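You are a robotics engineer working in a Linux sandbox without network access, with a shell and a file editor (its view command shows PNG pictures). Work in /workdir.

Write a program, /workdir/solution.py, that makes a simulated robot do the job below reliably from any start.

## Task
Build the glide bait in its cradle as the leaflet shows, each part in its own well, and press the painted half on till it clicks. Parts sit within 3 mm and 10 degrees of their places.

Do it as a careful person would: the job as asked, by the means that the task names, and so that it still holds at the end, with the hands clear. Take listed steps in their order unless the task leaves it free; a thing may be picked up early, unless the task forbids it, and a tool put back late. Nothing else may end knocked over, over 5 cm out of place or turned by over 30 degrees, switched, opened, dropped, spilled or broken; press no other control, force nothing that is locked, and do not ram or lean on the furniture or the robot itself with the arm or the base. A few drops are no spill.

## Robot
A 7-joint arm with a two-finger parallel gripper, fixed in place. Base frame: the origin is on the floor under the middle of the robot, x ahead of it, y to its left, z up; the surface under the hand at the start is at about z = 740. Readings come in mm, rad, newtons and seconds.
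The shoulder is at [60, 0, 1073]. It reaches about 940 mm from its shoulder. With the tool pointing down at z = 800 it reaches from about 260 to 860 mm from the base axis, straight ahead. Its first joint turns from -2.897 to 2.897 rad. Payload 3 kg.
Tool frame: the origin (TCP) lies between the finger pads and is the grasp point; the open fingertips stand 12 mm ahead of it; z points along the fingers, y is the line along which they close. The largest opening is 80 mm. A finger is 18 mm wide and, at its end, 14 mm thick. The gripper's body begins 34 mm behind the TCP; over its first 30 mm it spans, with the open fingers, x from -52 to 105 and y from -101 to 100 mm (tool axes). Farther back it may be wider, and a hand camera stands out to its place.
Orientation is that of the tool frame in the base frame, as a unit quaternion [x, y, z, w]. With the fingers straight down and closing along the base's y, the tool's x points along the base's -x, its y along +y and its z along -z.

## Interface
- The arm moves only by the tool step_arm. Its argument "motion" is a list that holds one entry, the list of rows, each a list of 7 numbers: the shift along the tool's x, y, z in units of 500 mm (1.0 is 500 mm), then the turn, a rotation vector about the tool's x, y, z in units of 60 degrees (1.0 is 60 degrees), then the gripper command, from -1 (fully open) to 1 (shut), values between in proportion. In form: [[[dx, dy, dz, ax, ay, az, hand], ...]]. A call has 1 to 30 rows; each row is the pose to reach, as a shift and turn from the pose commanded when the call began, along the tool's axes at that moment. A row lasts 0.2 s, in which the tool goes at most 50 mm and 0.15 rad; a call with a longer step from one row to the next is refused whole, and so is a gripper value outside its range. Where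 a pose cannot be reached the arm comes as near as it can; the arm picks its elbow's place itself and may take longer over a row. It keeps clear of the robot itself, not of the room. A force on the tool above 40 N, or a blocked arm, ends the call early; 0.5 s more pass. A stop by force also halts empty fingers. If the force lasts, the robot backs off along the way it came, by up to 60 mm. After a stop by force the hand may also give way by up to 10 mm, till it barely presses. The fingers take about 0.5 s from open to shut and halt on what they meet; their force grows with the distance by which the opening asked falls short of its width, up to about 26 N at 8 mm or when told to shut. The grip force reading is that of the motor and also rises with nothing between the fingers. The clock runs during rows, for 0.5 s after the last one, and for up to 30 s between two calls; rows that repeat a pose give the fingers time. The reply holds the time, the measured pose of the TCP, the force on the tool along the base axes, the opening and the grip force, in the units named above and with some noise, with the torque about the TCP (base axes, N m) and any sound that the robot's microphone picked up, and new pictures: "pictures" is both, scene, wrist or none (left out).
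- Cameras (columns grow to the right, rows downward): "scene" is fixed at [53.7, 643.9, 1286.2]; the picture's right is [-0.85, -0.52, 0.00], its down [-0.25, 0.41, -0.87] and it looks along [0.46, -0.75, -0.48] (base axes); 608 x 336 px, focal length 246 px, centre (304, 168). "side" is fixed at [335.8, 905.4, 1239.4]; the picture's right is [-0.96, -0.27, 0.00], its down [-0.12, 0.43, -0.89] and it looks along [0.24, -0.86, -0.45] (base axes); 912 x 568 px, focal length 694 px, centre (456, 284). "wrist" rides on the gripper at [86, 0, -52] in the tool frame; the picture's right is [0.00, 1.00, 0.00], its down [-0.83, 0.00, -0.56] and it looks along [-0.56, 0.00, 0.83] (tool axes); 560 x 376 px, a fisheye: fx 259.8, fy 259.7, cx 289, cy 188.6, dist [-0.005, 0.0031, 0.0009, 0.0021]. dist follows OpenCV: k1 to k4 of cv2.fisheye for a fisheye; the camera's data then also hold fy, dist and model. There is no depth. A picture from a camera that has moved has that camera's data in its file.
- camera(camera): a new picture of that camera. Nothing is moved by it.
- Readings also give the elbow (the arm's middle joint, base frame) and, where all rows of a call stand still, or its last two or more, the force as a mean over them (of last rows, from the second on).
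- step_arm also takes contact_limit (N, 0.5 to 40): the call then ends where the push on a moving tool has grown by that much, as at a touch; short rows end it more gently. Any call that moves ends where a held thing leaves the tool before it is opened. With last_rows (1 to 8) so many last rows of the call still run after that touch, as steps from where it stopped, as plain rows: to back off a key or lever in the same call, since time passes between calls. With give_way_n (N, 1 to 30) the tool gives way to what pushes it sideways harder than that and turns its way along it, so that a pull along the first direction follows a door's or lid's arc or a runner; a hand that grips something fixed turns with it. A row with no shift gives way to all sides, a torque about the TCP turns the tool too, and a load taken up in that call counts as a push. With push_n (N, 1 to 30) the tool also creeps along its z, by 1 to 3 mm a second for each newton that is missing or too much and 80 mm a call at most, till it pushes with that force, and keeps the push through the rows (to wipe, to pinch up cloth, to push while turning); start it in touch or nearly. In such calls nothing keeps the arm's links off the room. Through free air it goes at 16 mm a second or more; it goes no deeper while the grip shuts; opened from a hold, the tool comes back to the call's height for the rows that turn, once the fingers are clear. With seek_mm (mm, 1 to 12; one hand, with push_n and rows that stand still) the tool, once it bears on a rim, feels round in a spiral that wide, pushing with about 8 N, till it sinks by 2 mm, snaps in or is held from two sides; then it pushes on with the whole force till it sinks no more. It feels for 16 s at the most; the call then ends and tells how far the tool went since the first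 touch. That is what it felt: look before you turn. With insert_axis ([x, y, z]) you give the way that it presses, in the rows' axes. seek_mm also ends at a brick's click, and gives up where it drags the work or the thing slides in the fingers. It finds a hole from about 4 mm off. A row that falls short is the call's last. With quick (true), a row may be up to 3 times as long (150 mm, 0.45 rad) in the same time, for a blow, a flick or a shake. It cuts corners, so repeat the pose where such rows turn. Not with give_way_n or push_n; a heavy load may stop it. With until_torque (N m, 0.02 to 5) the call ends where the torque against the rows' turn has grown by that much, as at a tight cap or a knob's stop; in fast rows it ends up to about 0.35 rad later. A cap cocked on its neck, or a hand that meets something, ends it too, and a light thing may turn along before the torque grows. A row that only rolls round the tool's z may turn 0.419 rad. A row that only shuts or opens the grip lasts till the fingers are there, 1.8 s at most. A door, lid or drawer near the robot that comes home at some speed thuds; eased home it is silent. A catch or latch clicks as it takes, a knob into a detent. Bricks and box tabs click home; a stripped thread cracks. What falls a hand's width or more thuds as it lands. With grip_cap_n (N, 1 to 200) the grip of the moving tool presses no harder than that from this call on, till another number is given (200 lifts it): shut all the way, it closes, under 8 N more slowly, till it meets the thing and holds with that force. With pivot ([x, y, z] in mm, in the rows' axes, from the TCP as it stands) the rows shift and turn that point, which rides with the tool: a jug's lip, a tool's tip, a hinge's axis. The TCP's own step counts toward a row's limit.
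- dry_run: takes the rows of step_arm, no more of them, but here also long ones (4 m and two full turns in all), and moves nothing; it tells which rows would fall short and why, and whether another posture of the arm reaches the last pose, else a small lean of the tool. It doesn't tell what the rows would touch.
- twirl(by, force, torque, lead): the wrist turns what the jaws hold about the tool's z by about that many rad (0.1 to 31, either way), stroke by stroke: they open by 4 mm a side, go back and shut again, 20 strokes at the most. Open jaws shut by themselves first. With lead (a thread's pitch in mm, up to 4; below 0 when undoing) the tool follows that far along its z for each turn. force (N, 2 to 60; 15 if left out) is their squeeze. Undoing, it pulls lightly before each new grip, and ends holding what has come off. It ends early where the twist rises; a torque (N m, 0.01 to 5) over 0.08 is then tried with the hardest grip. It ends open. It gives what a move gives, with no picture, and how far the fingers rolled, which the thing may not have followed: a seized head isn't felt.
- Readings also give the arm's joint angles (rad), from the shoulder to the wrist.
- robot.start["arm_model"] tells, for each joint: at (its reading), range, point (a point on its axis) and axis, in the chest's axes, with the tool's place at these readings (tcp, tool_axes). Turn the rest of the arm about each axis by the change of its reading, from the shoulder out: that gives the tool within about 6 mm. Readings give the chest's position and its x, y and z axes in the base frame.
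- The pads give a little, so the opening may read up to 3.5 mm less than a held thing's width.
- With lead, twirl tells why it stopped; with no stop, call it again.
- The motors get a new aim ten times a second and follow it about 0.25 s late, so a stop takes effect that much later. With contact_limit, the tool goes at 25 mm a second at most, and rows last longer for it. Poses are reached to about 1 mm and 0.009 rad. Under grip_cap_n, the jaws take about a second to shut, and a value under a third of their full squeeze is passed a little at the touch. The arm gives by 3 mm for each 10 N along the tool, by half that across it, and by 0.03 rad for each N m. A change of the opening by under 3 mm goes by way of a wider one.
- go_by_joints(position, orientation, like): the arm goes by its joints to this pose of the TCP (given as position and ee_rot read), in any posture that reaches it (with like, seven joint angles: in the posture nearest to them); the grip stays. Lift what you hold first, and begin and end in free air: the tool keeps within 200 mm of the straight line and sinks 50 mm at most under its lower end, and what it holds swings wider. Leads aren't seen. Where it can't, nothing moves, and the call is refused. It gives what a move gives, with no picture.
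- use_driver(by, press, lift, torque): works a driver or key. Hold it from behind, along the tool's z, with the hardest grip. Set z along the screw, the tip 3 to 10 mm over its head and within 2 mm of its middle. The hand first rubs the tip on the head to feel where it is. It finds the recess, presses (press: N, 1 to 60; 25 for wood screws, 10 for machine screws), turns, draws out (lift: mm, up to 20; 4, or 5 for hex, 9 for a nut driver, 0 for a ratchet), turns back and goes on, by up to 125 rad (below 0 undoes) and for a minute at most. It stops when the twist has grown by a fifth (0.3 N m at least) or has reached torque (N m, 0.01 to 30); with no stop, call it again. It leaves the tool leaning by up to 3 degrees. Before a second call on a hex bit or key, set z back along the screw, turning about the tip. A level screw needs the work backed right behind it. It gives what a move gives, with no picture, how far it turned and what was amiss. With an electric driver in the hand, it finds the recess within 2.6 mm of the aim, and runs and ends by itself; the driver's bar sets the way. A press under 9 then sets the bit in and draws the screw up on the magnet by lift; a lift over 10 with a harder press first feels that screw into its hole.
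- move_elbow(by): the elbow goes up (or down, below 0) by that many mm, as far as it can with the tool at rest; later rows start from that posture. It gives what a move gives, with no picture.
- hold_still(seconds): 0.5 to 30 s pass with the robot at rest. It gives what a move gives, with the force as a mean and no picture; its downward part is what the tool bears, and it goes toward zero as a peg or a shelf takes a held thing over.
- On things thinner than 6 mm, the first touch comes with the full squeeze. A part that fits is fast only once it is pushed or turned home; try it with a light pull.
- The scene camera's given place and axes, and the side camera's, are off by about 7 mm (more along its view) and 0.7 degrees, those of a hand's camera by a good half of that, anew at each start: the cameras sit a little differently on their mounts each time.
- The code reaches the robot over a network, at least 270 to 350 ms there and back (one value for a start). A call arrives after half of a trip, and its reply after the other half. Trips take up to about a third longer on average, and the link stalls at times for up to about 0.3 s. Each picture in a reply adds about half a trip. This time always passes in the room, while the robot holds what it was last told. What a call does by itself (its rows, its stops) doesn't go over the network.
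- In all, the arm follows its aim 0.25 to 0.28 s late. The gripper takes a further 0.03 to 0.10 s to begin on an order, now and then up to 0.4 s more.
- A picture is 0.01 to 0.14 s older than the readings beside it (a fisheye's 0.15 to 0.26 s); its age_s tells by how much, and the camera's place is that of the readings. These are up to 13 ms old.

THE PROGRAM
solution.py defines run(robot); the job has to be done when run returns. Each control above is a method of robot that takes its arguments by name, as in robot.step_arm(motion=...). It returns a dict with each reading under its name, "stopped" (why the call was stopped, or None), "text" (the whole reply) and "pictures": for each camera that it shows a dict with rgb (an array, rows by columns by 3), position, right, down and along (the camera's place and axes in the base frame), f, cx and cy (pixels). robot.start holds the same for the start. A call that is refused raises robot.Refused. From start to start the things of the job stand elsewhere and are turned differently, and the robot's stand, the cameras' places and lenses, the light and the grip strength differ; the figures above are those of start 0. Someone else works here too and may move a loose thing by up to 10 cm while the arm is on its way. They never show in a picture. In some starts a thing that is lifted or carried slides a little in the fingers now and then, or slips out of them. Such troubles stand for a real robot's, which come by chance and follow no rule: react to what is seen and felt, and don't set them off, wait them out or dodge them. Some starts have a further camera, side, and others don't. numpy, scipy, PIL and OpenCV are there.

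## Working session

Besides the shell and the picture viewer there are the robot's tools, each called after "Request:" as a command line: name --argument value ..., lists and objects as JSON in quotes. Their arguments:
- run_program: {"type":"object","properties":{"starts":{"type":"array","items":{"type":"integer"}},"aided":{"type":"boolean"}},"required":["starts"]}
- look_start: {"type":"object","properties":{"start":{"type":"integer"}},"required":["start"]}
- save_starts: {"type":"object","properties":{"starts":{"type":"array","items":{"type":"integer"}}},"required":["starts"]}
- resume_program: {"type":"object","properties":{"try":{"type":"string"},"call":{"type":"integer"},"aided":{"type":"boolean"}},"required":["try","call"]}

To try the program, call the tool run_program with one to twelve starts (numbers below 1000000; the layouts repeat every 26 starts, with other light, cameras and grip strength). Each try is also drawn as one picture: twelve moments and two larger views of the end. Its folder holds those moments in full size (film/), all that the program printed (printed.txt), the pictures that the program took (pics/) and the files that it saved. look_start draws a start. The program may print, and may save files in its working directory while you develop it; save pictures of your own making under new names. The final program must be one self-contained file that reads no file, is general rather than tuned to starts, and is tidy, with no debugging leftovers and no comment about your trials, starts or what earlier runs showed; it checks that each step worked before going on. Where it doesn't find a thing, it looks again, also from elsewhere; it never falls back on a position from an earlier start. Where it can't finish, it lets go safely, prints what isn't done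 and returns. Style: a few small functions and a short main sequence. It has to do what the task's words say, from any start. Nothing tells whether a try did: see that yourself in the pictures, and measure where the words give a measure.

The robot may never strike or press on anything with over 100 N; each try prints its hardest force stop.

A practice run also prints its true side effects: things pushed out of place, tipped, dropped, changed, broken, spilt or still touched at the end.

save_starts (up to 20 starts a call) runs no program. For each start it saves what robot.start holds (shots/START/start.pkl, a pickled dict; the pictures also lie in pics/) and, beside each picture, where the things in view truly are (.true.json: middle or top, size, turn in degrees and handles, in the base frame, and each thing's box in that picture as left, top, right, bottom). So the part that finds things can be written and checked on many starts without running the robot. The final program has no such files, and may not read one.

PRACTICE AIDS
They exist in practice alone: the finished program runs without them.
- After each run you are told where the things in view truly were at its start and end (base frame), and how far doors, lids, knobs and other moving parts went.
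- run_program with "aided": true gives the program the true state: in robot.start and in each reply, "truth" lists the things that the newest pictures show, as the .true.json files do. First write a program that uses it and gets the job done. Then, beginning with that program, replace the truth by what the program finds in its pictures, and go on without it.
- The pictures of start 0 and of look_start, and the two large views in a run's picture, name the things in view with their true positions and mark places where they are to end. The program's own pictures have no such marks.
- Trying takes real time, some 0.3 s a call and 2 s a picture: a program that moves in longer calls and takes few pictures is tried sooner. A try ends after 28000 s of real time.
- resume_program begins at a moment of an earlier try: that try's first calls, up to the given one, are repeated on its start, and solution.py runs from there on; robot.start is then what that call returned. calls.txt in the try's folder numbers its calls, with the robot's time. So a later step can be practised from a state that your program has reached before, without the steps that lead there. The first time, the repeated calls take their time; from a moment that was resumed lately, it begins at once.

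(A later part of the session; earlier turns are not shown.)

```bash
cd /workdir; cat > truthsum2.py <<'E'
import json,glob,pickle,collections,numpy as np
allt=collections.defaultdict(list)
for s in range(26):
    T={}
    for f in glob.glob(f'shots/{s}/pics/*.true.json'):
        for t in json.load(open(f))['things']:
            T[(t['name'],tuple(t['centre']))]=t
    lb=[t for t in T.values() if t['name'].startswith('lower')][0]
    a=np.radians(lb['yaw']); R=np.array([[np.cos(a),-np.sin(a)],[np.sin(a),np.cos(a)]])
    P=[]
    for t in T.values():
        p=R.T@(np.array(t['centre'][:2])-lb['centre'][:2])
        allt[t['name']].append((s,p,t['centre'][2],np.hypot(t['centre'][0]-60,t['centre'][1]),t['tilt']))
        P.append((p,t['name']))
    D=sorted((round(np.linalg.norm(P[i][0]-P[j][0])),P[i][1][:7],P[j][1][:7]) for i in range(len(P)) for j in range(i))
    print(s,D[:3])
for n,l in allt.items():
    p=np.array([x[1] for x in l]); print(n,p.min(0).round(),p.max(0).round(),'r',round(min(x[3] for x in l)),np.sort([round(x[3]) for x in l])[-4:], collections.Counter((x[2],x[4]) for x in l).most_common())
E
python3 truthsum2.py
```

```text
0 [(34, 'short h', 'blue do'), (45, 'brass r', 'brass r'), (45, 'short h', 'blue do')]
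1 [(40, 'short h', 'blue do'), (41, 'brass r', 'grey le'), (45, 'brass r', 'brass r')]
2 [(30, 'brass r', 'grey le'), (40, 'blue do', 'brass r'), (41, 'short h', 'brass r')]
3 [(45, 'short h', 'brass r'), (47, 'grey le', 'grey le'), (48, 'blue do', 'grey le')]
4 [(30, 'grey le', 'grey le'), (42, 'short h', 'brass r'), (45, 'long li', 'blue do')]
5 [(41, 'long li', 'grey le'), (45, 'brass r', 'grey le'), (46, 'brass r', 'grey le')]
6 [(30, 'blue do', 'grey le'), (31, 'short h', 'grey le'), (32, 'brass r', 'grey le')]
7 [(39, 'blue do', 'grey le'), (43, 'blue do', 'grey le'), (48, 'brass r', 'grey le')]
8 [(41, 'short h', 'grey le'), (44, 'brass r', 'grey le'), (50, 'long li', 'short h')]
9 [(34, 'blue do', 'grey le'), (39, 'brass r', 'brass r'), (46, 'blue do', 'grey le')]
10 [(38, 'blue do', 'blue do'), (52, 'blue do', 'grey le'), (52, 'brass r', 'grey le')]
11 [(32, 'brass r', 'grey le'), (42, 'short h', 'blue do'), (45, 'long li', 'blue do')]
12 [(41, 'brass r', 'grey le'), (43, 'short h', 'brass r'), (44, 'brass r', 'grey le')]
13 [(37, 'brass r', 'grey le'), (38, 'short h', 'short h'), (41, 'long li', 'brass r')]
14 [(36, 'blue do', 'brass r'), (50, 'brass r', 'grey le'), (67, 'short h', 'grey le')]
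15 [(39, 'brass r', 'brass r'), (39, 'brass r', 'brass r'), (46, 'brass r', 'grey le')]
16 [(39, 'long li', 'grey le'), (40, 'short h', 'grey le'), (41, 'grey le', 'grey le')]
17 [(57, 'blue do', 'brass r'), (57, 'blue do', 'grey le'), (60, 'short h', 'brass r')]
18 [(40, 'grey le', 'grey le'), (41, 'brass r', 'grey le'), (41, 'long li', 'blue do')]
19 [(54, 'short h', 'grey le'), (58, 'short h', 'brass r'), (68, 'red bel', 'yellow ')]
20 [(45, 'brass r', 'brass r'), (46, 'grey le', 'grey le'), (59, 'short h', 'brass r')]
21 [(50, 'short h', 'blue do'), (51, 'short h', 'brass r'), (69, 'short h', 'grey le')]
22 [(33, 'brass r', 'grey le'), (46, 'long li', 'brass r'), (52, 'grey le', 'grey le')]
23 [(42, 'grey le', 'grey le'), (46, 'short h', 'blue do'), (50, 'blue do', 'grey le')]
24 [(31, 'brass r', 'brass r'), (45, 'blue do', 'brass r'), (51, 'brass r', 'grey le')]
25 [(23, 'grey le', 'grey le'), (35, 'brass r', 'brass r'), (39, 'long li', 'blue do')]
lower bait half [0. 0.] [0. 0.] r 601 [684 684 684 695] [((765.0, 0), 26)]
grey lead weight [  59. -243.] [474. 179.] r 426 [809 826 829 841] [((758.0, 0), 71), ((749.0, 0), 26), ((746.0, 90), 7)]
brass rattle [ -34. -173.] [496. 167.] r 438 [805 818 824 836] [((758.0, 0), 47), ((749.0, 0), 26), ((746.0, 90), 4)]
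blue dowel [  97. -206.] [469. 156.] r 401 [787 788 816 831] [((758.0, 0), 29), ((749.0, 0), 21)]
short hook hanger [ 171. -170.] [503. 135.] r 463 [781 782 803 823] [((754.0, 23), 26), ((749.0, 0), 14), ((750.0, 48), 3), ((758.0, 0), 3), ((752.0, 90), 2), ((749.0, 2), 2), ((746.0, 90), 1), ((754.0, 25), 1)]
long line tie [ 182. -168.] [471. 144.] r 477 [776 782 796 827] [((758.0, 0), 13), ((749.0, 0), 7), ((744.0, 90), 2), ((749.0, 1), 1), ((750.0, 26), 1), ((751.0, 27), 1), ((750.0, 1), 1)]
green back fin [-438. -153.] [-142.  112.] r 574 [849 853 871 878] [((754.0, 15), 14), ((758.0, 0), 4), ((745.0, 15), 3), ((748.0, 19), 1), ((750.0, 25), 1), ((754.0, 16), 1), ((750.0, 2), 1), ((750.0, 31), 1)]
yellow back fin [-450. -143.] [-196.  131.] r 531 [802 814 825 872] [((754.0, 18), 16), ((745.0, 18), 5), ((747.0, 33), 1), ((753.0, 22), 1), ((749.0, 37), 1), ((758.0, 0), 1), ((758.0, 2), 1)]
red belly fin [-377. -151.] [-178.  107.] r 524 [826 828 838 878] [((754.0, 17), 18), ((758.0, 0), 4), ((758.0, 1), 1), ((750.0, 41), 1), ((750.0, 2), 1), ((750.0, 42), 1)]
orange tail fin [-389.  -24.] [-306.   74.] r 775 [775 820] [((748.0, 14), 1), ((758.0, 10), 1)]
upper bait half [ 0. 92.] [ 0. 92.] r 761 [761] [((765.0, 0), 1)]
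```

```bash
cd /workdir; cat > /tmp/t.py <<'E'
import pickle,numpy as np
d=pickle.load(open('shots/0/start.pkl','rb'))
def ray(c,u,v):
    return c['position'],c['along']+c['right']*(u-c['cx'])/c['f']+c['down']*(v-c['cy'])/c['f']
def onz(c,u,v,z):
    o,r=ray(c,u,v); return o+r*(z-o[2])/r[2]
S=d['pictures']['side'];C=d['pictures']['scene']
for n,p,z in [('lbl',(232,365),740),('lbr',(358,243),740),('board',(180,447),749),('board',(428,488),749),('board',(543,227),749),('board',(406,213),749),('cradle',(410,360),759),('cradle',(471,369),759),('cradle',(520,265),759),('cradle',(474,260),759),('lower nose',(367,340),773),('lower tail',(435,253),773)]:
    print(n,onz(S,*p,z).round())
def tri(a,b):
    A=np.zeros((3,3));B=np.zeros(3)
    for o,r in (a,b):
        r=r/np.linalg.norm(r);M=np.eye(3)-np.outer(r,r);A+=M;B+=M@o
    return np.linalg.solve(A,B)
print(tri(ray(S,88,163),ray(C,129,122)),tri(ray(S,267,95),ray(C,224,99)))
E
python3 /tmp/t.py
```

```text
lbl [822. 256. 740.]
lbr [ 821. -159.  740.]
board [779. 423. 749.]
board [505. 409. 749.]
board [ 508. -304.  749.]
board [ 780. -304.  749.]
cradle [593. 209. 759.]
cradle [514. 208. 759.]
cradle [ 513. -107.  759.]
cradle [ 590. -105.  759.]
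lower nose [654. 200. 773.]
lower tail [651. -85. 773.]
[ 951.12191649  278.15237245 1016.44386009] [ 957.42966163 -135.80645345 1009.29810881]
```

```bash
cd /workdir; mkdir -p dev; cat > dev/base.py <<'E'
import numpy as np, cv2, pickle
from scipy.spatial.transform import Rotation as Rot
CAM_P=np.array([86.,0,-52]); CAM_R=np.array([[0,1.,0],[-.827,0,-.562],[-.562,0,.827]]).T
def unit(v): v=np.asarray(v,float); return v/np.linalg.norm(v)
def rz(a): return Rot.from_euler('z',a,degrees=True).as_matrix()
def ry(a): return Rot.from_euler('y',a,degrees=True).as_matrix()
def rx(a): return Rot.from_euler('x',a,degrees=True).as_matrix()
DOWN=np.diag([-1.,1,-1])
class Arm:
    def __init__(s,robot):
        s.r=robot; s.take(robot.start); s.hand=-1 if s.rep['opening']>75 else (1-s.rep['opening']/40); s.log=[]
    def take(s,rep):
        s.rep=rep; s.p=np.array(rep['position'],float); s.R=Rot.from_quat(rep['ee_rot']).as_matrix(); return rep
    def go(s,p,R,opening=None,step=40,turn=.13,hold=0,**kw):
        if opening is not None: s.hand=1-opening/40
        while True:
            d=s.R.T@(np.asarray(p,float)-s.p); w=Rot.from_matrix(s.R.T@R).as_rotvec()
            n=max(1,int(np.ceil(max(np.linalg.norm(d)/step,np.linalg.norm(w)/turn))))
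            m=min(n,30-hold)
            rows=[[*(d*k/n/500),*(w*k/n/(np.pi/3)),s.hand] for k in range(1,m+1)]
            rows+=[rows[-1]]*hold
            rep=s.take(s.r.step_arm(motion=[[list(map(float,r)) for r in rows]],**kw))
            if m==n or rep['stopped']: return rep
    def pic(s,tag='',cam='wrist'):
        rep=s.take(s.r.camera(camera=cam))
        s.log.append(dict(tag=tag,p=s.p,R=s.R,rep={k:v for k,v in rep.items()}))
        return rep['pictures'][cam]
    def look(s,target,dist,yaw,pitch,tag='',**kw):
        # pitch: tool lean forward (deg); camera is 34+pitch off vertical
        R=rz(yaw)@ry(-pitch)@DOWN
        c=np.asarray(target,float)-dist*(R@CAM_R[:,2]); p=c-R@CAM_P
        rep=s.go(p,R,**kw)
        print(tag,'err',(s.p-p).round(1),np.degrees(Rot.from_matrix(s.R@R.T).as_rotvec()).round(2),rep['stopped'],rep['t'])
        return s.pic(tag)
    def save(s,name='log.pkl'):
        pickle.dump(s.log,open(name,'wb'))
E
cat dev/base.py - > solution.py <<'E'
def run(robot):
    a=Arm(robot)
    a.look([660,49,760],400,0,-10,'over')
    print(a.rep['text']); print({k:v for k,v in a.rep.items() if k not in('pictures','text','truth')})
    for (h,y) in [(.72,190),(.72,55),(.72,-80),(.45,-80),(.45,55),(.45,190),(.17,190),(.17,55),(.17,-80)]:
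        a.look([822+133*h,y,740+272*h],150 if h>.3 else 190,0,28 if h>.3 else 14,f'leaf{h}{y}')
    a.look([660,49,773],260,0,-34,'lower')
    for y in (-30,49,130): a.look([660,y,773],170,0,-34,'lower')
    a.look([555,49,760],260,0,-34,'cradle')
    a.look([650,-250,750],300,0,-30,'small')
    a.look([650,380,750],300,0,-30,'fins')
    a.save()
E
```

```text
(no output)
```

Request:
run_program --starts '[0]' --aided true

```text
start 0: the program crashed; ended at 4 s after 2 calls; force stops 0; side effects: none; picture: runs/003_start0/film.png
truly, at the start (base frame, mm): lower bait half middle [661.0, 49.0, 765.0], turned -90.0 degrees; grey lead weight middle [492.0, -214.0, 746.0], turned -91.0 degrees; grey lead weight middle [688.0, -318.0, 758.0], turned 177.0 degrees; grey lead weight middle [671.0, -151.0, 758.0], turned 145.0 degrees; grey lead weight middle [648.0, -239.0, 758.0], turned -127.0 degrees; brass rattle middle [604.0, -284.0, 758.0], turned 156.0 degrees; brass rattle middle [739.0, -327.0, 749.0], turned 147.0 degrees; brass rattle middle [615.0, -328.0, 749.0], turned -90.0 degrees; blue dowel middle [800.0, -151.0, 749.0], turned -116.0 degrees; blue dowel middle [610.0, -174.0, 758.0], turned -76.0 degrees; short hook hanger middle [796.0, -185.0, 750.0], turned 66.0 degrees; short hook hanger middle [577.0, -204.0, 754.0], turned 57.0 degrees; long line tie middle [497.0, -365.0, 749.0], turned 53.0 degrees; green back fin middle [616.0, 447.0, 745.0], turned 125.0 degrees; yellow back fin middle [721.0, 440.0, 747.0], turned 47.0 degrees; red belly fin middle [659.0, 325.0, 754.0], turned -71.0 degrees
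truly, at the end (base frame, mm): lower bait half middle [661.0, 49.0, 765.0], turned -90.0 degrees; grey lead weight middle [492.0, -214.0, 746.0], turned -91.0 degrees; grey lead weight middle [688.0, -318.0, 758.0], turned 177.0 degrees; grey lead weight middle [671.0, -151.0, 758.0], turned 145.0 degrees; grey lead weight middle [648.0, -239.0, 758.0], turned -127.0 degrees; brass rattle middle [604.0, -284.0, 758.0], turned 156.0 degrees; brass rattle middle [739.0, -327.0, 749.0], turned 147.0 degrees; brass rattle middle [615.0, -328.0, 749.0], turned -90.0 degrees; blue dowel middle [800.0, -151.0, 749.0], turned -116.0 degrees; blue dowel middle [610.0, -174.0, 758.0], turned -76.0 degrees; short hook hanger middle [796.0, -185.0, 750.0], turned 66.0 degrees; short hook hanger middle [577.0, -204.0, 754.0], turned 57.0 degrees; long line tie middle [497.0, -365.0, 749.0], turned 53.0 degrees; green back fin middle [616.0, 447.0, 745.0], turned 125.0 degrees; yellow back fin middle [721.0, 440.0, 747.0], turned 47.0 degrees; red belly fin middle [659.0, 325.0, 754.0], turned -71.0 degrees
over err [ 1.   0.4 -0.2] [0.02 0.1  0.23] None 3.1
Traceback (most recent call last):
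  File "solution.py", line 39, in run
    a.look([660,49,760],400,0,-10,'over')
    ~~~~~~^^^^^^^^^^^^^^^^^^^^^^^^^^^^^^^
  File "solution.py", line 34, in look
    return s.pic(tag)
           ~~~~~^^^^^
  File "solution.py", line 25, in pic
    rep=s.take(s.r.camera(camera=cam))
  File "solution.py", line 13, in take
    s.rep=rep; s.p=np.array(rep['position'],float); s.R=Rot.from_quat(rep['ee_rot']).as_matrix(); return rep
                            ~~~^^^^^^^^^^^^
KeyError: 'position'
```

```bash
cd /workdir; sed -i 's/rep=s.take(s.r.camera(camera=cam))/rep=s.r.camera(camera=cam)/' dev/base.py solution.py; sed -i "s/    a.look(\[660,49,760\],400,0,-10,'over')/&; print({k:v for k,v in a.log[0]['rep'].items() if k not in('pictures','truth')})/" solution.py; ls -R runs | head -30
```

```text
runs:
003_start0

runs/003_start0:
calls.txt
film
film.png
pics
printed.txt
solution.py

runs/003_start0/film:
00_0s.png
01_0s.png
02_0s.png
03_0s.png
04_0s.png
05_0s.png
06_4s.png
07_4s.png
08_4s.png
09_4s.png
10_4s.png
11_4s.png

runs/003_start0/pics:
000_scene.json
000_scene.png
000_side.json
000_side.png
```

Request:
run_program --starts '[0]' --aided true

```text
start 0: the program ran to its end; ended at 48 s after 34 calls; force stops 0; side effects: none; picture: runs/004_start0/film.png
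truly, at the start (base frame, mm): lower bait half middle [661.0, 49.0, 765.0], turned -90.0 degrees; grey lead weight middle [492.0, -214.0, 746.0], turned -91.0 degrees; grey lead weight middle [688.0, -318.0, 758.0], turned 177.0 degrees; grey lead weight middle [671.0, -151.0, 758.0], turned 145.0 degrees; grey lead weight middle [648.0, -239.0, 758.0], turned -127.0 degrees; brass rattle middle [604.0, -284.0, 758.0], turned 156.0 degrees; brass rattle middle [739.0, -327.0, 749.0], turned 147.0 degrees; brass rattle middle [615.0, -328.0, 749.0], turned -90.0 degrees; blue dowel middle [800.0, -151.0, 749.0], turned -116.0 degrees; blue dowel middle [610.0, -174.0, 758.0], turned -76.0 degrees; short hook hanger middle [796.0, -185.0, 750.0], turned 66.0 degrees; short hook hanger middle [577.0, -204.0, 754.0], turned 57.0 degrees; long line tie middle [497.0, -365.0, 749.0], turned 53.0 degrees; green back fin middle [616.0, 447.0, 745.0], turned 125.0 degrees; yellow back fin middle [721.0, 440.0, 747.0], turned 47.0 degrees; red belly fin middle [659.0, 325.0, 754.0], turned -71.0 degrees
truly, at the end (base frame, mm): lower bait half middle [661.0, 49.0, 765.0], turned -90.0 degrees; grey lead weight middle [492.0, -214.0, 746.0], turned -91.0 degrees; grey lead weight middle [688.0, -318.0, 758.0], turned 177.0 degrees; grey lead weight middle [671.0, -151.0, 758.0], turned 145.0 degrees; grey lead weight middle [648.0, -239.0, 758.0], turned -127.0 degrees; brass rattle middle [604.0, -284.0, 758.0], turned 156.0 degrees; brass rattle middle [739.0, -327.0, 749.0], turned 147.0 degrees; blue dowel middle [800.0, -151.0, 749.0], turned -116.0 degrees; blue dowel middle [610.0, -174.0, 758.0], turned -76.0 degrees; short hook hanger middle [796.0, -185.0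, 750.0], turned 66.0 degrees; short hook hanger middle [577.0, -204.0, 754.0], turned 57.0 degrees; long line tie middle [497.0, -365.0, 749.0], turned 53.0 degrees; green back fin middle [616.0, 447.0, 745.0], turned 125.0 degrees; yellow back fin middle [721.0, 440.0, 747.0], turned 47.0 degrees; red belly fin middle [659.0, 325.0, 754.0], turned -71.0 degrees; orange tail fin middle [536.0, 338.0, 754.0], turned -165.0 degrees
over err [ 1.1 -1.7  1. ] [ 0.11  0.1  -0.01] None 3.7
{'stopped': None, 'text': 'taken', 'taken': ''}
t: 3.7
position: [572.8, 47.3, 1059.7]
ee_rot: [0.0, 0.996, 0.001, -0.088]
ft_force: [-0.6, -0.1, 0.9]
wrist_torque: [-0.01, 0.0, 0.01]
opening: 79.9
gripper_force: 0.0
joint angles: [-0.101, 0.014, 0.188, 2.049, 0.016, 1.253, 0.08]
elbow: [146.2, 5.8, 1390.4]
joints allow a turn about the tool's z of: [1.92, -3.665]
chest position: [0.2, 0.1, 1073.1]
chest axes: [[1.0, 0.0, -0.0001], [0.0, 1.0, 0.0], [0.0001, 0.0, 1.0]]
{'stopped': None, 't': 3.7, 'position': [572.8, 47.3, 1059.7], 'ee_rot': [0.0, 0.996, 0.001, -0.088], 'ft_force': [-0.6, -0.1, 0.9], 'wrist_torque': [-0.01, 0.0, 0.01], 'opening': 79.9, 'gripper_force': 0.0, 'joint angles': [-0.101, 0.014, 0.188, 2.049, 0.016, 1.253, 0.08], 'elbow': [146.2, 5.8, 1390.4], "joints allow a turn about the tool's z of": [1.92, -3.665], 'chest position': [0.2, 0.1, 1073.1], 'chest axes': [[1.0, 0.0, -0.0001], [0.0, 1.0, 0.0], [0.0001, 0.0, 1.0]]}
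leaf0.72190 err [-1.6  2.4  0.1] [-0.11 -0.24 -0.03] None 7.1
leaf0.7255 err [-0.1 -0.5 -1.9] [ 0.22 -0.02  0.06] None 9.4
leaf0.72-80 err [ 2.5 -1.8  1.1] [-0.06  0.34  0.22] None 11.6
leaf0.45-80 err [-2.2 -0.8  0.4] [ 0.14 -0.02 -0.08] None 14.4
leaf0.4555 err [ 0.9 -0.4  0.3] [-0.28 -0.24 -0.31] None 17.4
leaf0.45190 err [-2.7  1.5 -1.5] [-0.03  0.12  0.11] None 19.7
leaf0.17190 err [1.9 0.4 0.7] [ 0.1  -0.01  0.13] None 22.4
leaf0.1755 err [-0.6  1.4 -1.1] [ 0.31 -0.14  0.27] None 24.6
leaf0.17-80 err [-0.3  0.4  0.6] [-0.1   0.45 -0.13] None 26.9
lower err [ 0.3 -0.6  0. ] [-0.21 -0.39 -0.3 ] None 30.5
lower err [-0.  -0.5 -0.3] [ 0.11 -0.03 -0.03] None 32.7
lower err [-0.5 -0.1  0.1] [ 0.   -0.06  0.  ] None 34.6
lower err [ 1.2  1.1 -0.3] [-0.3   0.3   0.21] None 36.7
cradle err [ 0.1  1.1 -0.1] [ 0.08 -0.03 -0.14] None 39.6
small err [-0.6 -2.4 -0.7] [0.39 0.02 0.13] None 42.6
fins err [ -0.2 -53.5  -3.5] [-0.36 -0.2  -0.02] None 47.3
```

```bash
cd /workdir; ls runs/004_start0 runs/004_start0/pics | head -60 | tr '\n' ' '; cat runs/004_start0/calls.txt | cut -c1-200 | tail -5; cat > dev/sheet.py <<'E'
import sys,pickle,numpy as np,cv2
def sheet(ims,cols,out,scale=1.0,labels=None):
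    ims=[cv2.resize(np.ascontiguousarray(i),None,fx=scale,fy=scale,interpolation=cv2.INTER_CUBIC if scale>1 else cv2.INTER_AREA) for i in ims]
    h=max(i.shape[0] for i in ims);w=max(i.shape[1] for i in ims)
    rows=(len(ims)+cols-1)//cols
    W=np.zeros((rows*h,cols*w,3),np.uint8)
    for k,i in enumerate(ims):
        if i.ndim==2: i=np.dstack([i]*3)
        if labels: cv2.putText(i,str(labels[k]),(3,13),0,.45,(255,255,0),1)
        W[k//cols*h:k//cols*h+i.shape[0],k%cols*w:k%cols*w+i.shape[1]]=i
    cv2.imwrite(out,W[...,::-1])
E
python3 -c "
import sys;sys.path.insert(0,'dev')
from sheet import *
L=pickle.load(open('runs/004_start0/log.pkl','rb'))
I=[l['rep']['pictures']['wrist']['rgb'] for l in L]
sheet([I[k][70:290,130:450] for k in (1,2,3,6,5,4,7,8,9)],3,'/tmp/a.png',1.8)
sheet([I[k] for k in (0,10,12,14,15,16)],2,'/tmp/b.png',1.3)
"
```

```text
runs/004_start0: calls.txt film film.png log.pkl pics printed.txt solution.py  runs/004_start0/pics: 000_scene.json 000_scene.png 000_side.json 000_side.png 000_wrist.json 000_wrist.png 002_wrist.json 002_wrist.png 005_wrist.json 005_wrist.png 007_wrist.json 007_wrist.png 009_wrist.json 009_wrist.png 012_wrist.json 012_wrist.png 014_wrist.json 014_wrist.png 017_wrist.json 017_wrist.png 019_wrist.json 019_wrist.png 021_wrist.json 021_wrist.png 024_wrist.json 024_wrist.png 026_wrist.json 026_wrist.png 029_wrist.json 029_wrist.png 031_wrist.json 031_wrist.png 033_wrist.json 033_wrist.png 036_wrist.json 036_wrist.png 038_wrist.json 038_wrist.png 041_wrist.json 041_wrist.png 30 40.0 s camera
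31 42.6 s step_arm
32 43.0 s camera
33 47.3 s step_arm
34 47.7 s camera
```

View /tmp/a.png

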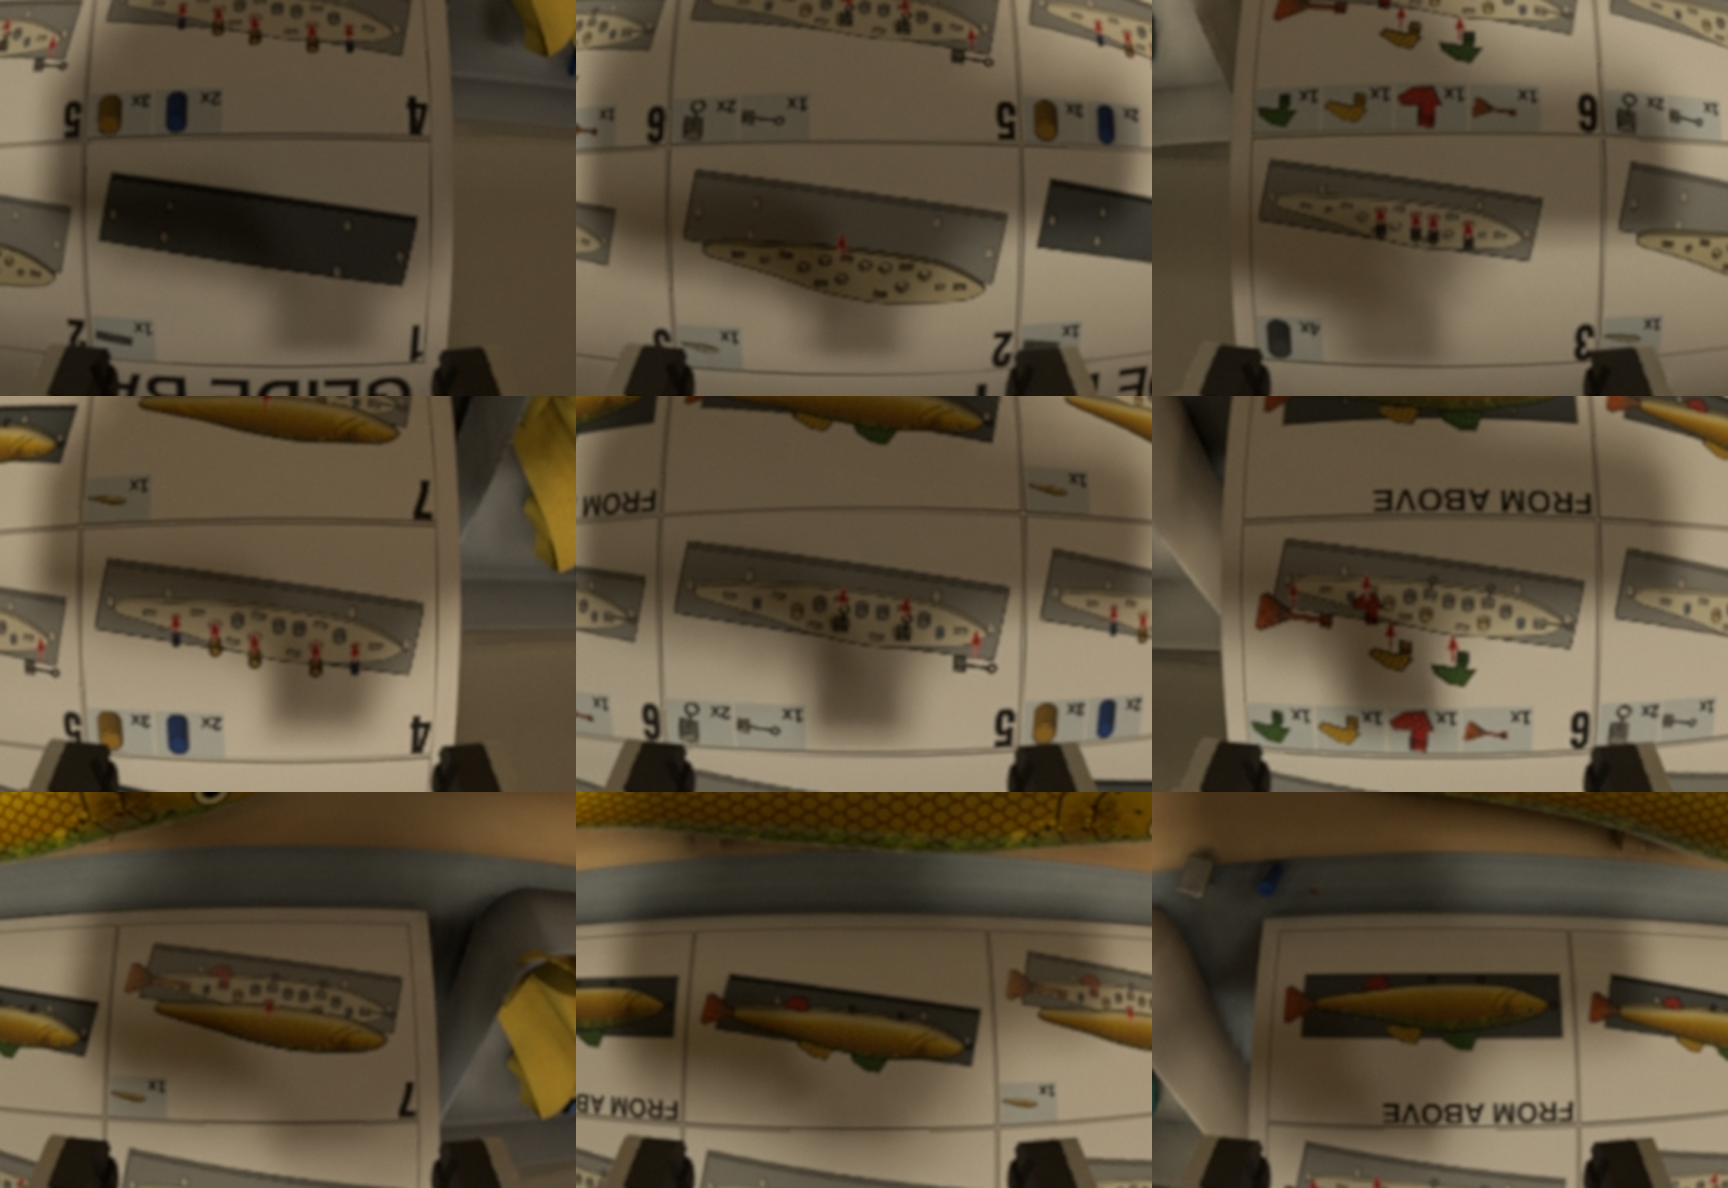

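View /tmp/b.png

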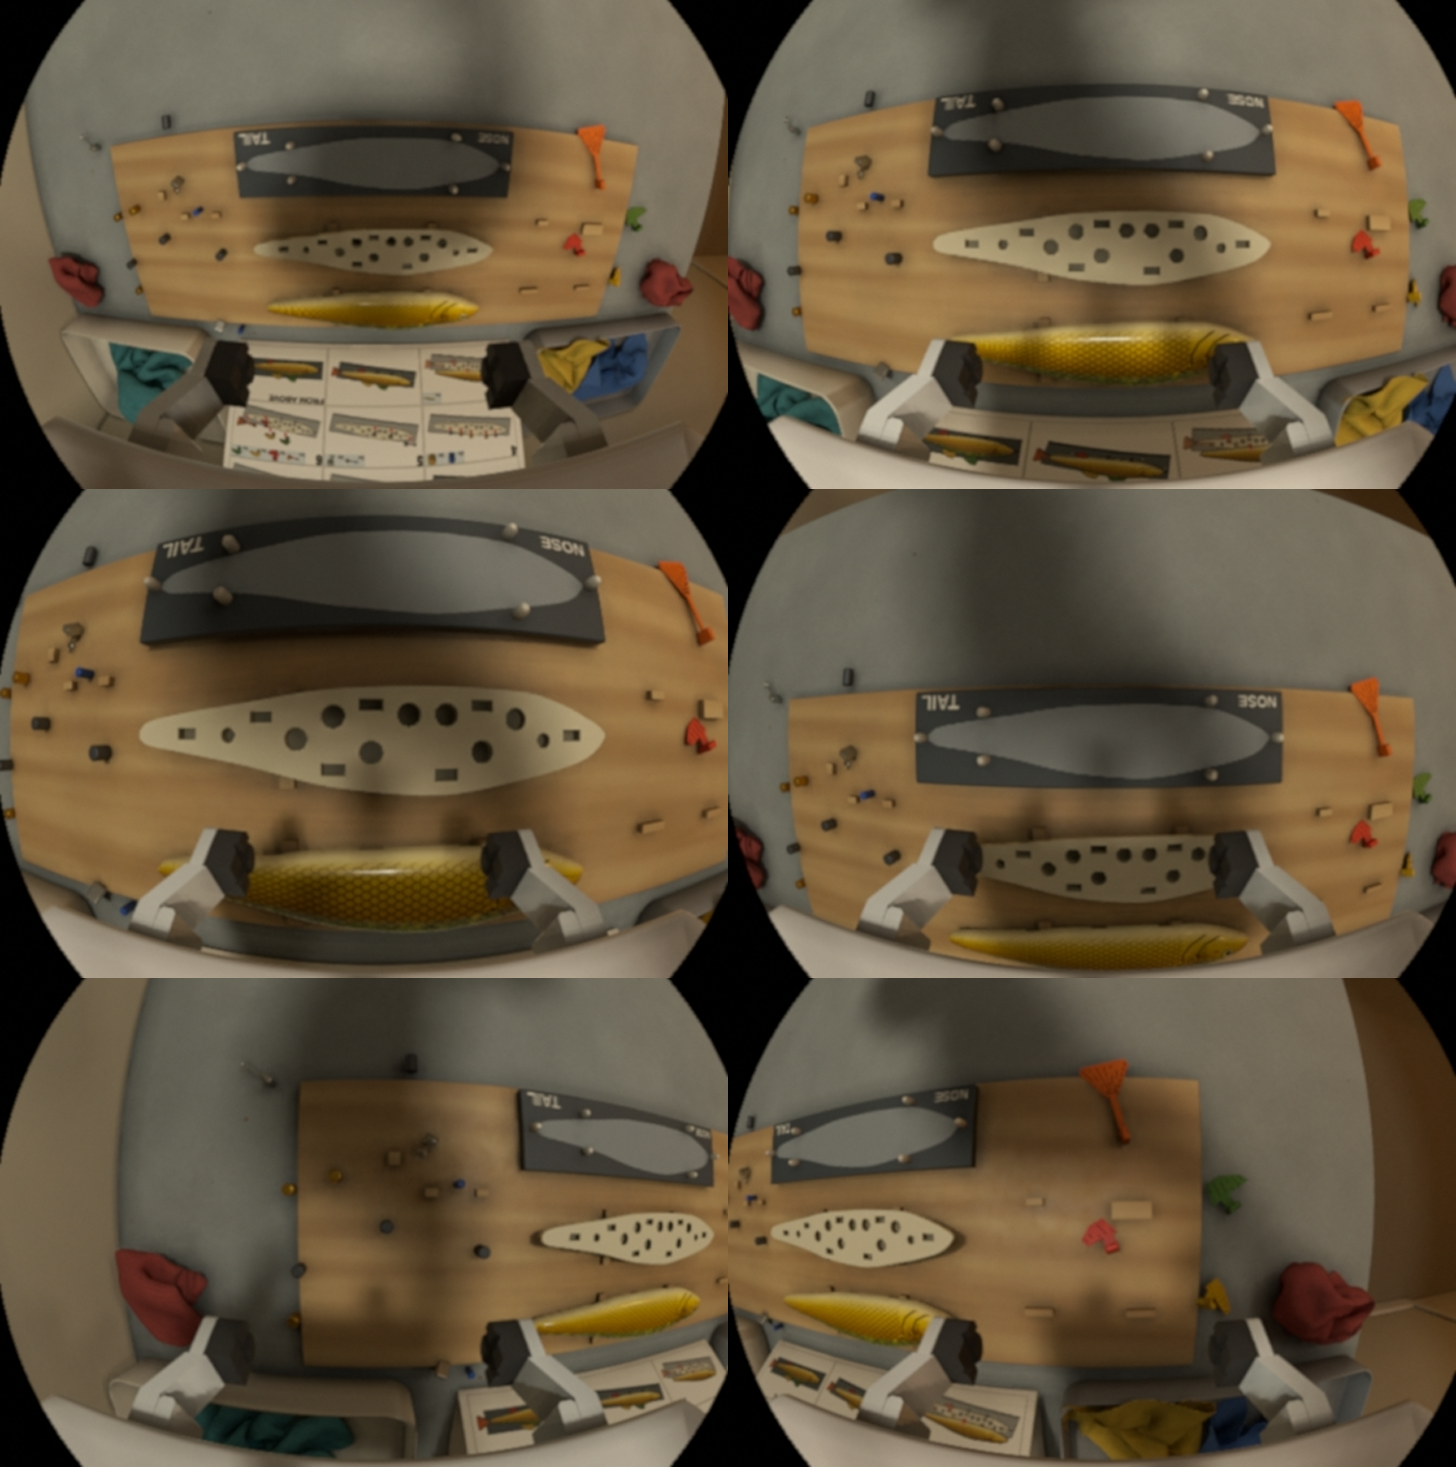

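```bash
cd /workdir; cat > /tmp/t.py <<'E'
import sys;sys.path.insert(0,'dev')
from sheet import *
import json
ims=[];W=[]
for s in range(26):
    d=pickle.load(open(f'shots/{s}/start.pkl','rb'))
    w=d['pictures']['wrist'];g=cv2.cvtColor(w['rgb'],cv2.COLOR_RGB2GRAY).astype(np.float32)
    g1=cv2.GaussianBlur(g,(0,0),.7);g2=cv2.GaussianBlur(g,(0,0),2)
    e=lambda g:np.percentile(np.hypot(cv2.Sobel(g,-1,1,0),cv2.Sobel(g,-1,0,1)),99.5)
    print(s,'sharp %.2f'%(e(g1)/e(g2)),w['rgb'][100:250,150:400].mean((0,1)).round(),w['rgb'].shape,w['f'],w['fy'],w['cx'],w['cy'],w['dist'],(np.array(w['position'])-d['position']).round(1),w['along'].round(3))
    lb=[t for t in json.load(open(f'shots/{s}/pics/000_side.true.json'))['things'] if t['name'].startswith('lower')][0]
    a=np.radians(lb['yaw']+90);R=np.array([[np.cos(a),-np.sin(a),0],[np.sin(a),np.cos(a),0],[0,0,1]])
    u,v=np.meshgrid(np.arange(420),np.arange(110,300,1.))
    h=1-(v-60)/300+0.05
    P=np.stack([161+133*h,210-u,-25+272*h],-1)@R.T+lb['centre']
    c=d['pictures']['side'];q=P-c['position'];z=q@c['along']
    ims.append(cv2.remap(c['rgb'],(q@c['right']/z*c['f']+c['cx']).astype(np.float32),(q@c['down']/z*c['f']+c['cy']).astype(np.float32),cv2.INTER_CUBIC))
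sheet(ims,4,'/tmp/a.png',1,labels=list(range(26)))
E
python3 /tmp/t.py
```

```text
0 sharp 1.59 [122. 114.  94.] (376, 560, 3) 259.8 259.7 289.0 188.6 [-0.005   0.0031  0.0009  0.0021] [-85.5  -1.1  53. ] [ 0.562  0.001 -0.827]
1 sharp 1.87 [120. 100.  74.] (376, 560, 3) 259.8 259.7 289.0 188.6 [-0.005   0.0031  0.0009  0.0021] [-86.4   1.3  52.9] [ 0.563  0.    -0.826]
2 sharp 1.85 [107.  91.  67.] (376, 560, 3) 259.8 259.7 289.0 188.6 [-0.005   0.0031  0.0009  0.0021] [-85.9   0.4  52.9] [ 0.562 -0.001 -0.828]
3 sharp 2.09 [134.  97.  62.] (376, 560, 3) 259.8 259.7 289.0 188.6 [-0.005   0.0031  0.0009  0.0021] [-87.5  -0.5  52.8] [ 0.563 -0.002 -0.827]
4 sharp 1.65 [108.  92.  73.] (376, 560, 3) 259.8 259.7 289.0 188.6 [-0.005   0.0031  0.0009  0.0021] [-87.4   0.2  52.7] [ 0.562 -0.002 -0.827]
5 sharp 2.02 [121.  99.  68.] (376, 560, 3) 259.8 259.7 289.0 188.6 [-0.005   0.0031  0.0009  0.0021] [-87.1  -0.5  52.8] [ 0.563  0.002 -0.826]
6 sharp 1.85 [163. 131.  96.] (376, 560, 3) 259.8 259.7 289.0 188.6 [-0.005   0.0031  0.0009  0.0021] [-86.7  -1.2  52.7] [ 0.561  0.003 -0.828]
7 sharp 1.72 [110. 103.  85.] (376, 560, 3) 259.8 259.7 289.0 188.6 [-0.005   0.0031  0.0009  0.0021] [-85.5  -1.1  52.7] [ 0.562  0.001 -0.827]
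8 sharp 1.69 [123. 101.  80.] (376, 560, 3) 259.8 259.7 289.0 188.6 [-0.005   0.0031  0.0009  0.0021] [-87.5   0.9  52.7] [ 0.562  0.001 -0.827]
9 sharp 1.58 [116. 102.  84.] (376, 560, 3) 259.8 259.7 289.0 188.6 [-0.005   0.0031  0.0009  0.0021] [-86.6  -0.9  52.6] [ 0.561 -0.001 -0.828]
10 sharp 1.73 [125. 108.  83.] (376, 560, 3) 259.8 259.7 289.0 188.6 [-0.005   0.0031  0.0009  0.0021] [-85.4   0.5  52.9] [ 0.562  0.001 -0.827]
11 sharp 1.87 [98. 91. 80.] (376, 560, 3) 259.8 259.7 289.0 188.6 [-0.005   0.0031  0.0009  0.0021] [-86.7  -1.8  53. ] [ 0.563  0.    -0.826]
12 sharp 1.62 [107.  88.  68.] (376, 560, 3) 259.8 259.7 289.0 188.6 [-0.005   0.0031  0.0009  0.0021] [-87.4   0.5  52.8] [ 0.563  0.001 -0.827]
13 sharp 2.00 [143. 113.  76.] (376, 560, 3) 259.8 259.7 289.0 188.6 [-0.005   0.0031  0.0009  0.0021] [-87.7  -0.3  53. ] [ 0.564 -0.    -0.826]
14 sharp 1.70 [133. 119.  97.] (376, 560, 3) 259.8 259.7 289.0 188.6 [-0.005   0.0031  0.0009  0.0021] [-85.    0.1  52.6] [ 0.562  0.002 -0.827]
15 sharp 1.96 [124. 109.  88.] (376, 560, 3) 259.8 259.7 289.0 188.6 [-0.005   0.0031  0.0009  0.0021] [-86.9  -1.1  52.8] [ 0.562  0.002 -0.827]
16 sharp 1.72 [139. 124. 103.] (376, 560, 3) 259.8 259.7 289.0 188.6 [-0.005   0.0031  0.0009  0.0021] [-87.9   0.   52.9] [ 0.562 -0.001 -0.827]
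17 sharp 1.78 [102.  83.  64.] (376, 560, 3) 259.8 259.7 289.0 188.6 [-0.005   0.0031  0.0009  0.0021] [-86.6  -1.4  52.6] [ 0.562  0.002 -0.827]
18 sharp 1.85 [117.  95.  66.] (376, 560, 3) 259.8 259.7 289.0 188.6 [-0.005   0.0031  0.0009  0.0021] [-85.2  -0.2  52.8] [ 0.562  0.002 -0.828]
19 sharp 1.91 [98. 80. 58.] (376, 560, 3) 259.8 259.7 289.0 188.6 [-0.005   0.0031  0.0009  0.0021] [-87.7  -0.4  52.6] [ 0.562  0.001 -0.827]
20 sharp 1.87 [119.  99.  74.] (376, 560, 3) 259.8 259.7 289.0 188.6 [-0.005   0.0031  0.0009  0.0021] [-87.7  -0.1  52.8] [ 0.562  0.001 -0.827]
21 sharp 1.63 [99. 88. 75.] (376, 560, 3) 259.8 259.7 289.0 188.6 [-0.005   0.0031  0.0009  0.0021] [-86.1   1.3  52.9] [ 0.562  0.001 -0.827]
22 sharp 2.00 [94. 76. 50.] (376, 560, 3) 259.8 259.7 289.0 188.6 [-0.005   0.0031  0.0009  0.0021] [-86.5  -1.2  52.9] [ 0.563  0.001 -0.826]
23 sharp 1.70 [109. 102.  87.] (376, 560, 3) 259.8 259.7 289.0 188.6 [-0.005   0.0031  0.0009  0.0021] [-85.2   0.8  52.9] [ 0.562  0.002 -0.827]
24 sharp 1.76 [134. 122. 107.] (376, 560, 3) 259.8 259.7 289.0 188.6 [-0.005   0.0031  0.0009  0.0021] [-86.4   1.6  52.9] [ 0.562  0.001 -0.827]
25 sharp 2.01 [121.  95.  70.] (376, 560, 3) 259.8 259.7 289.0 188.6 [-0.005   0.0031  0.0009  0.0021] [-85.8   1.3  53. ] [ 0.563  0.    -0.827]
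```

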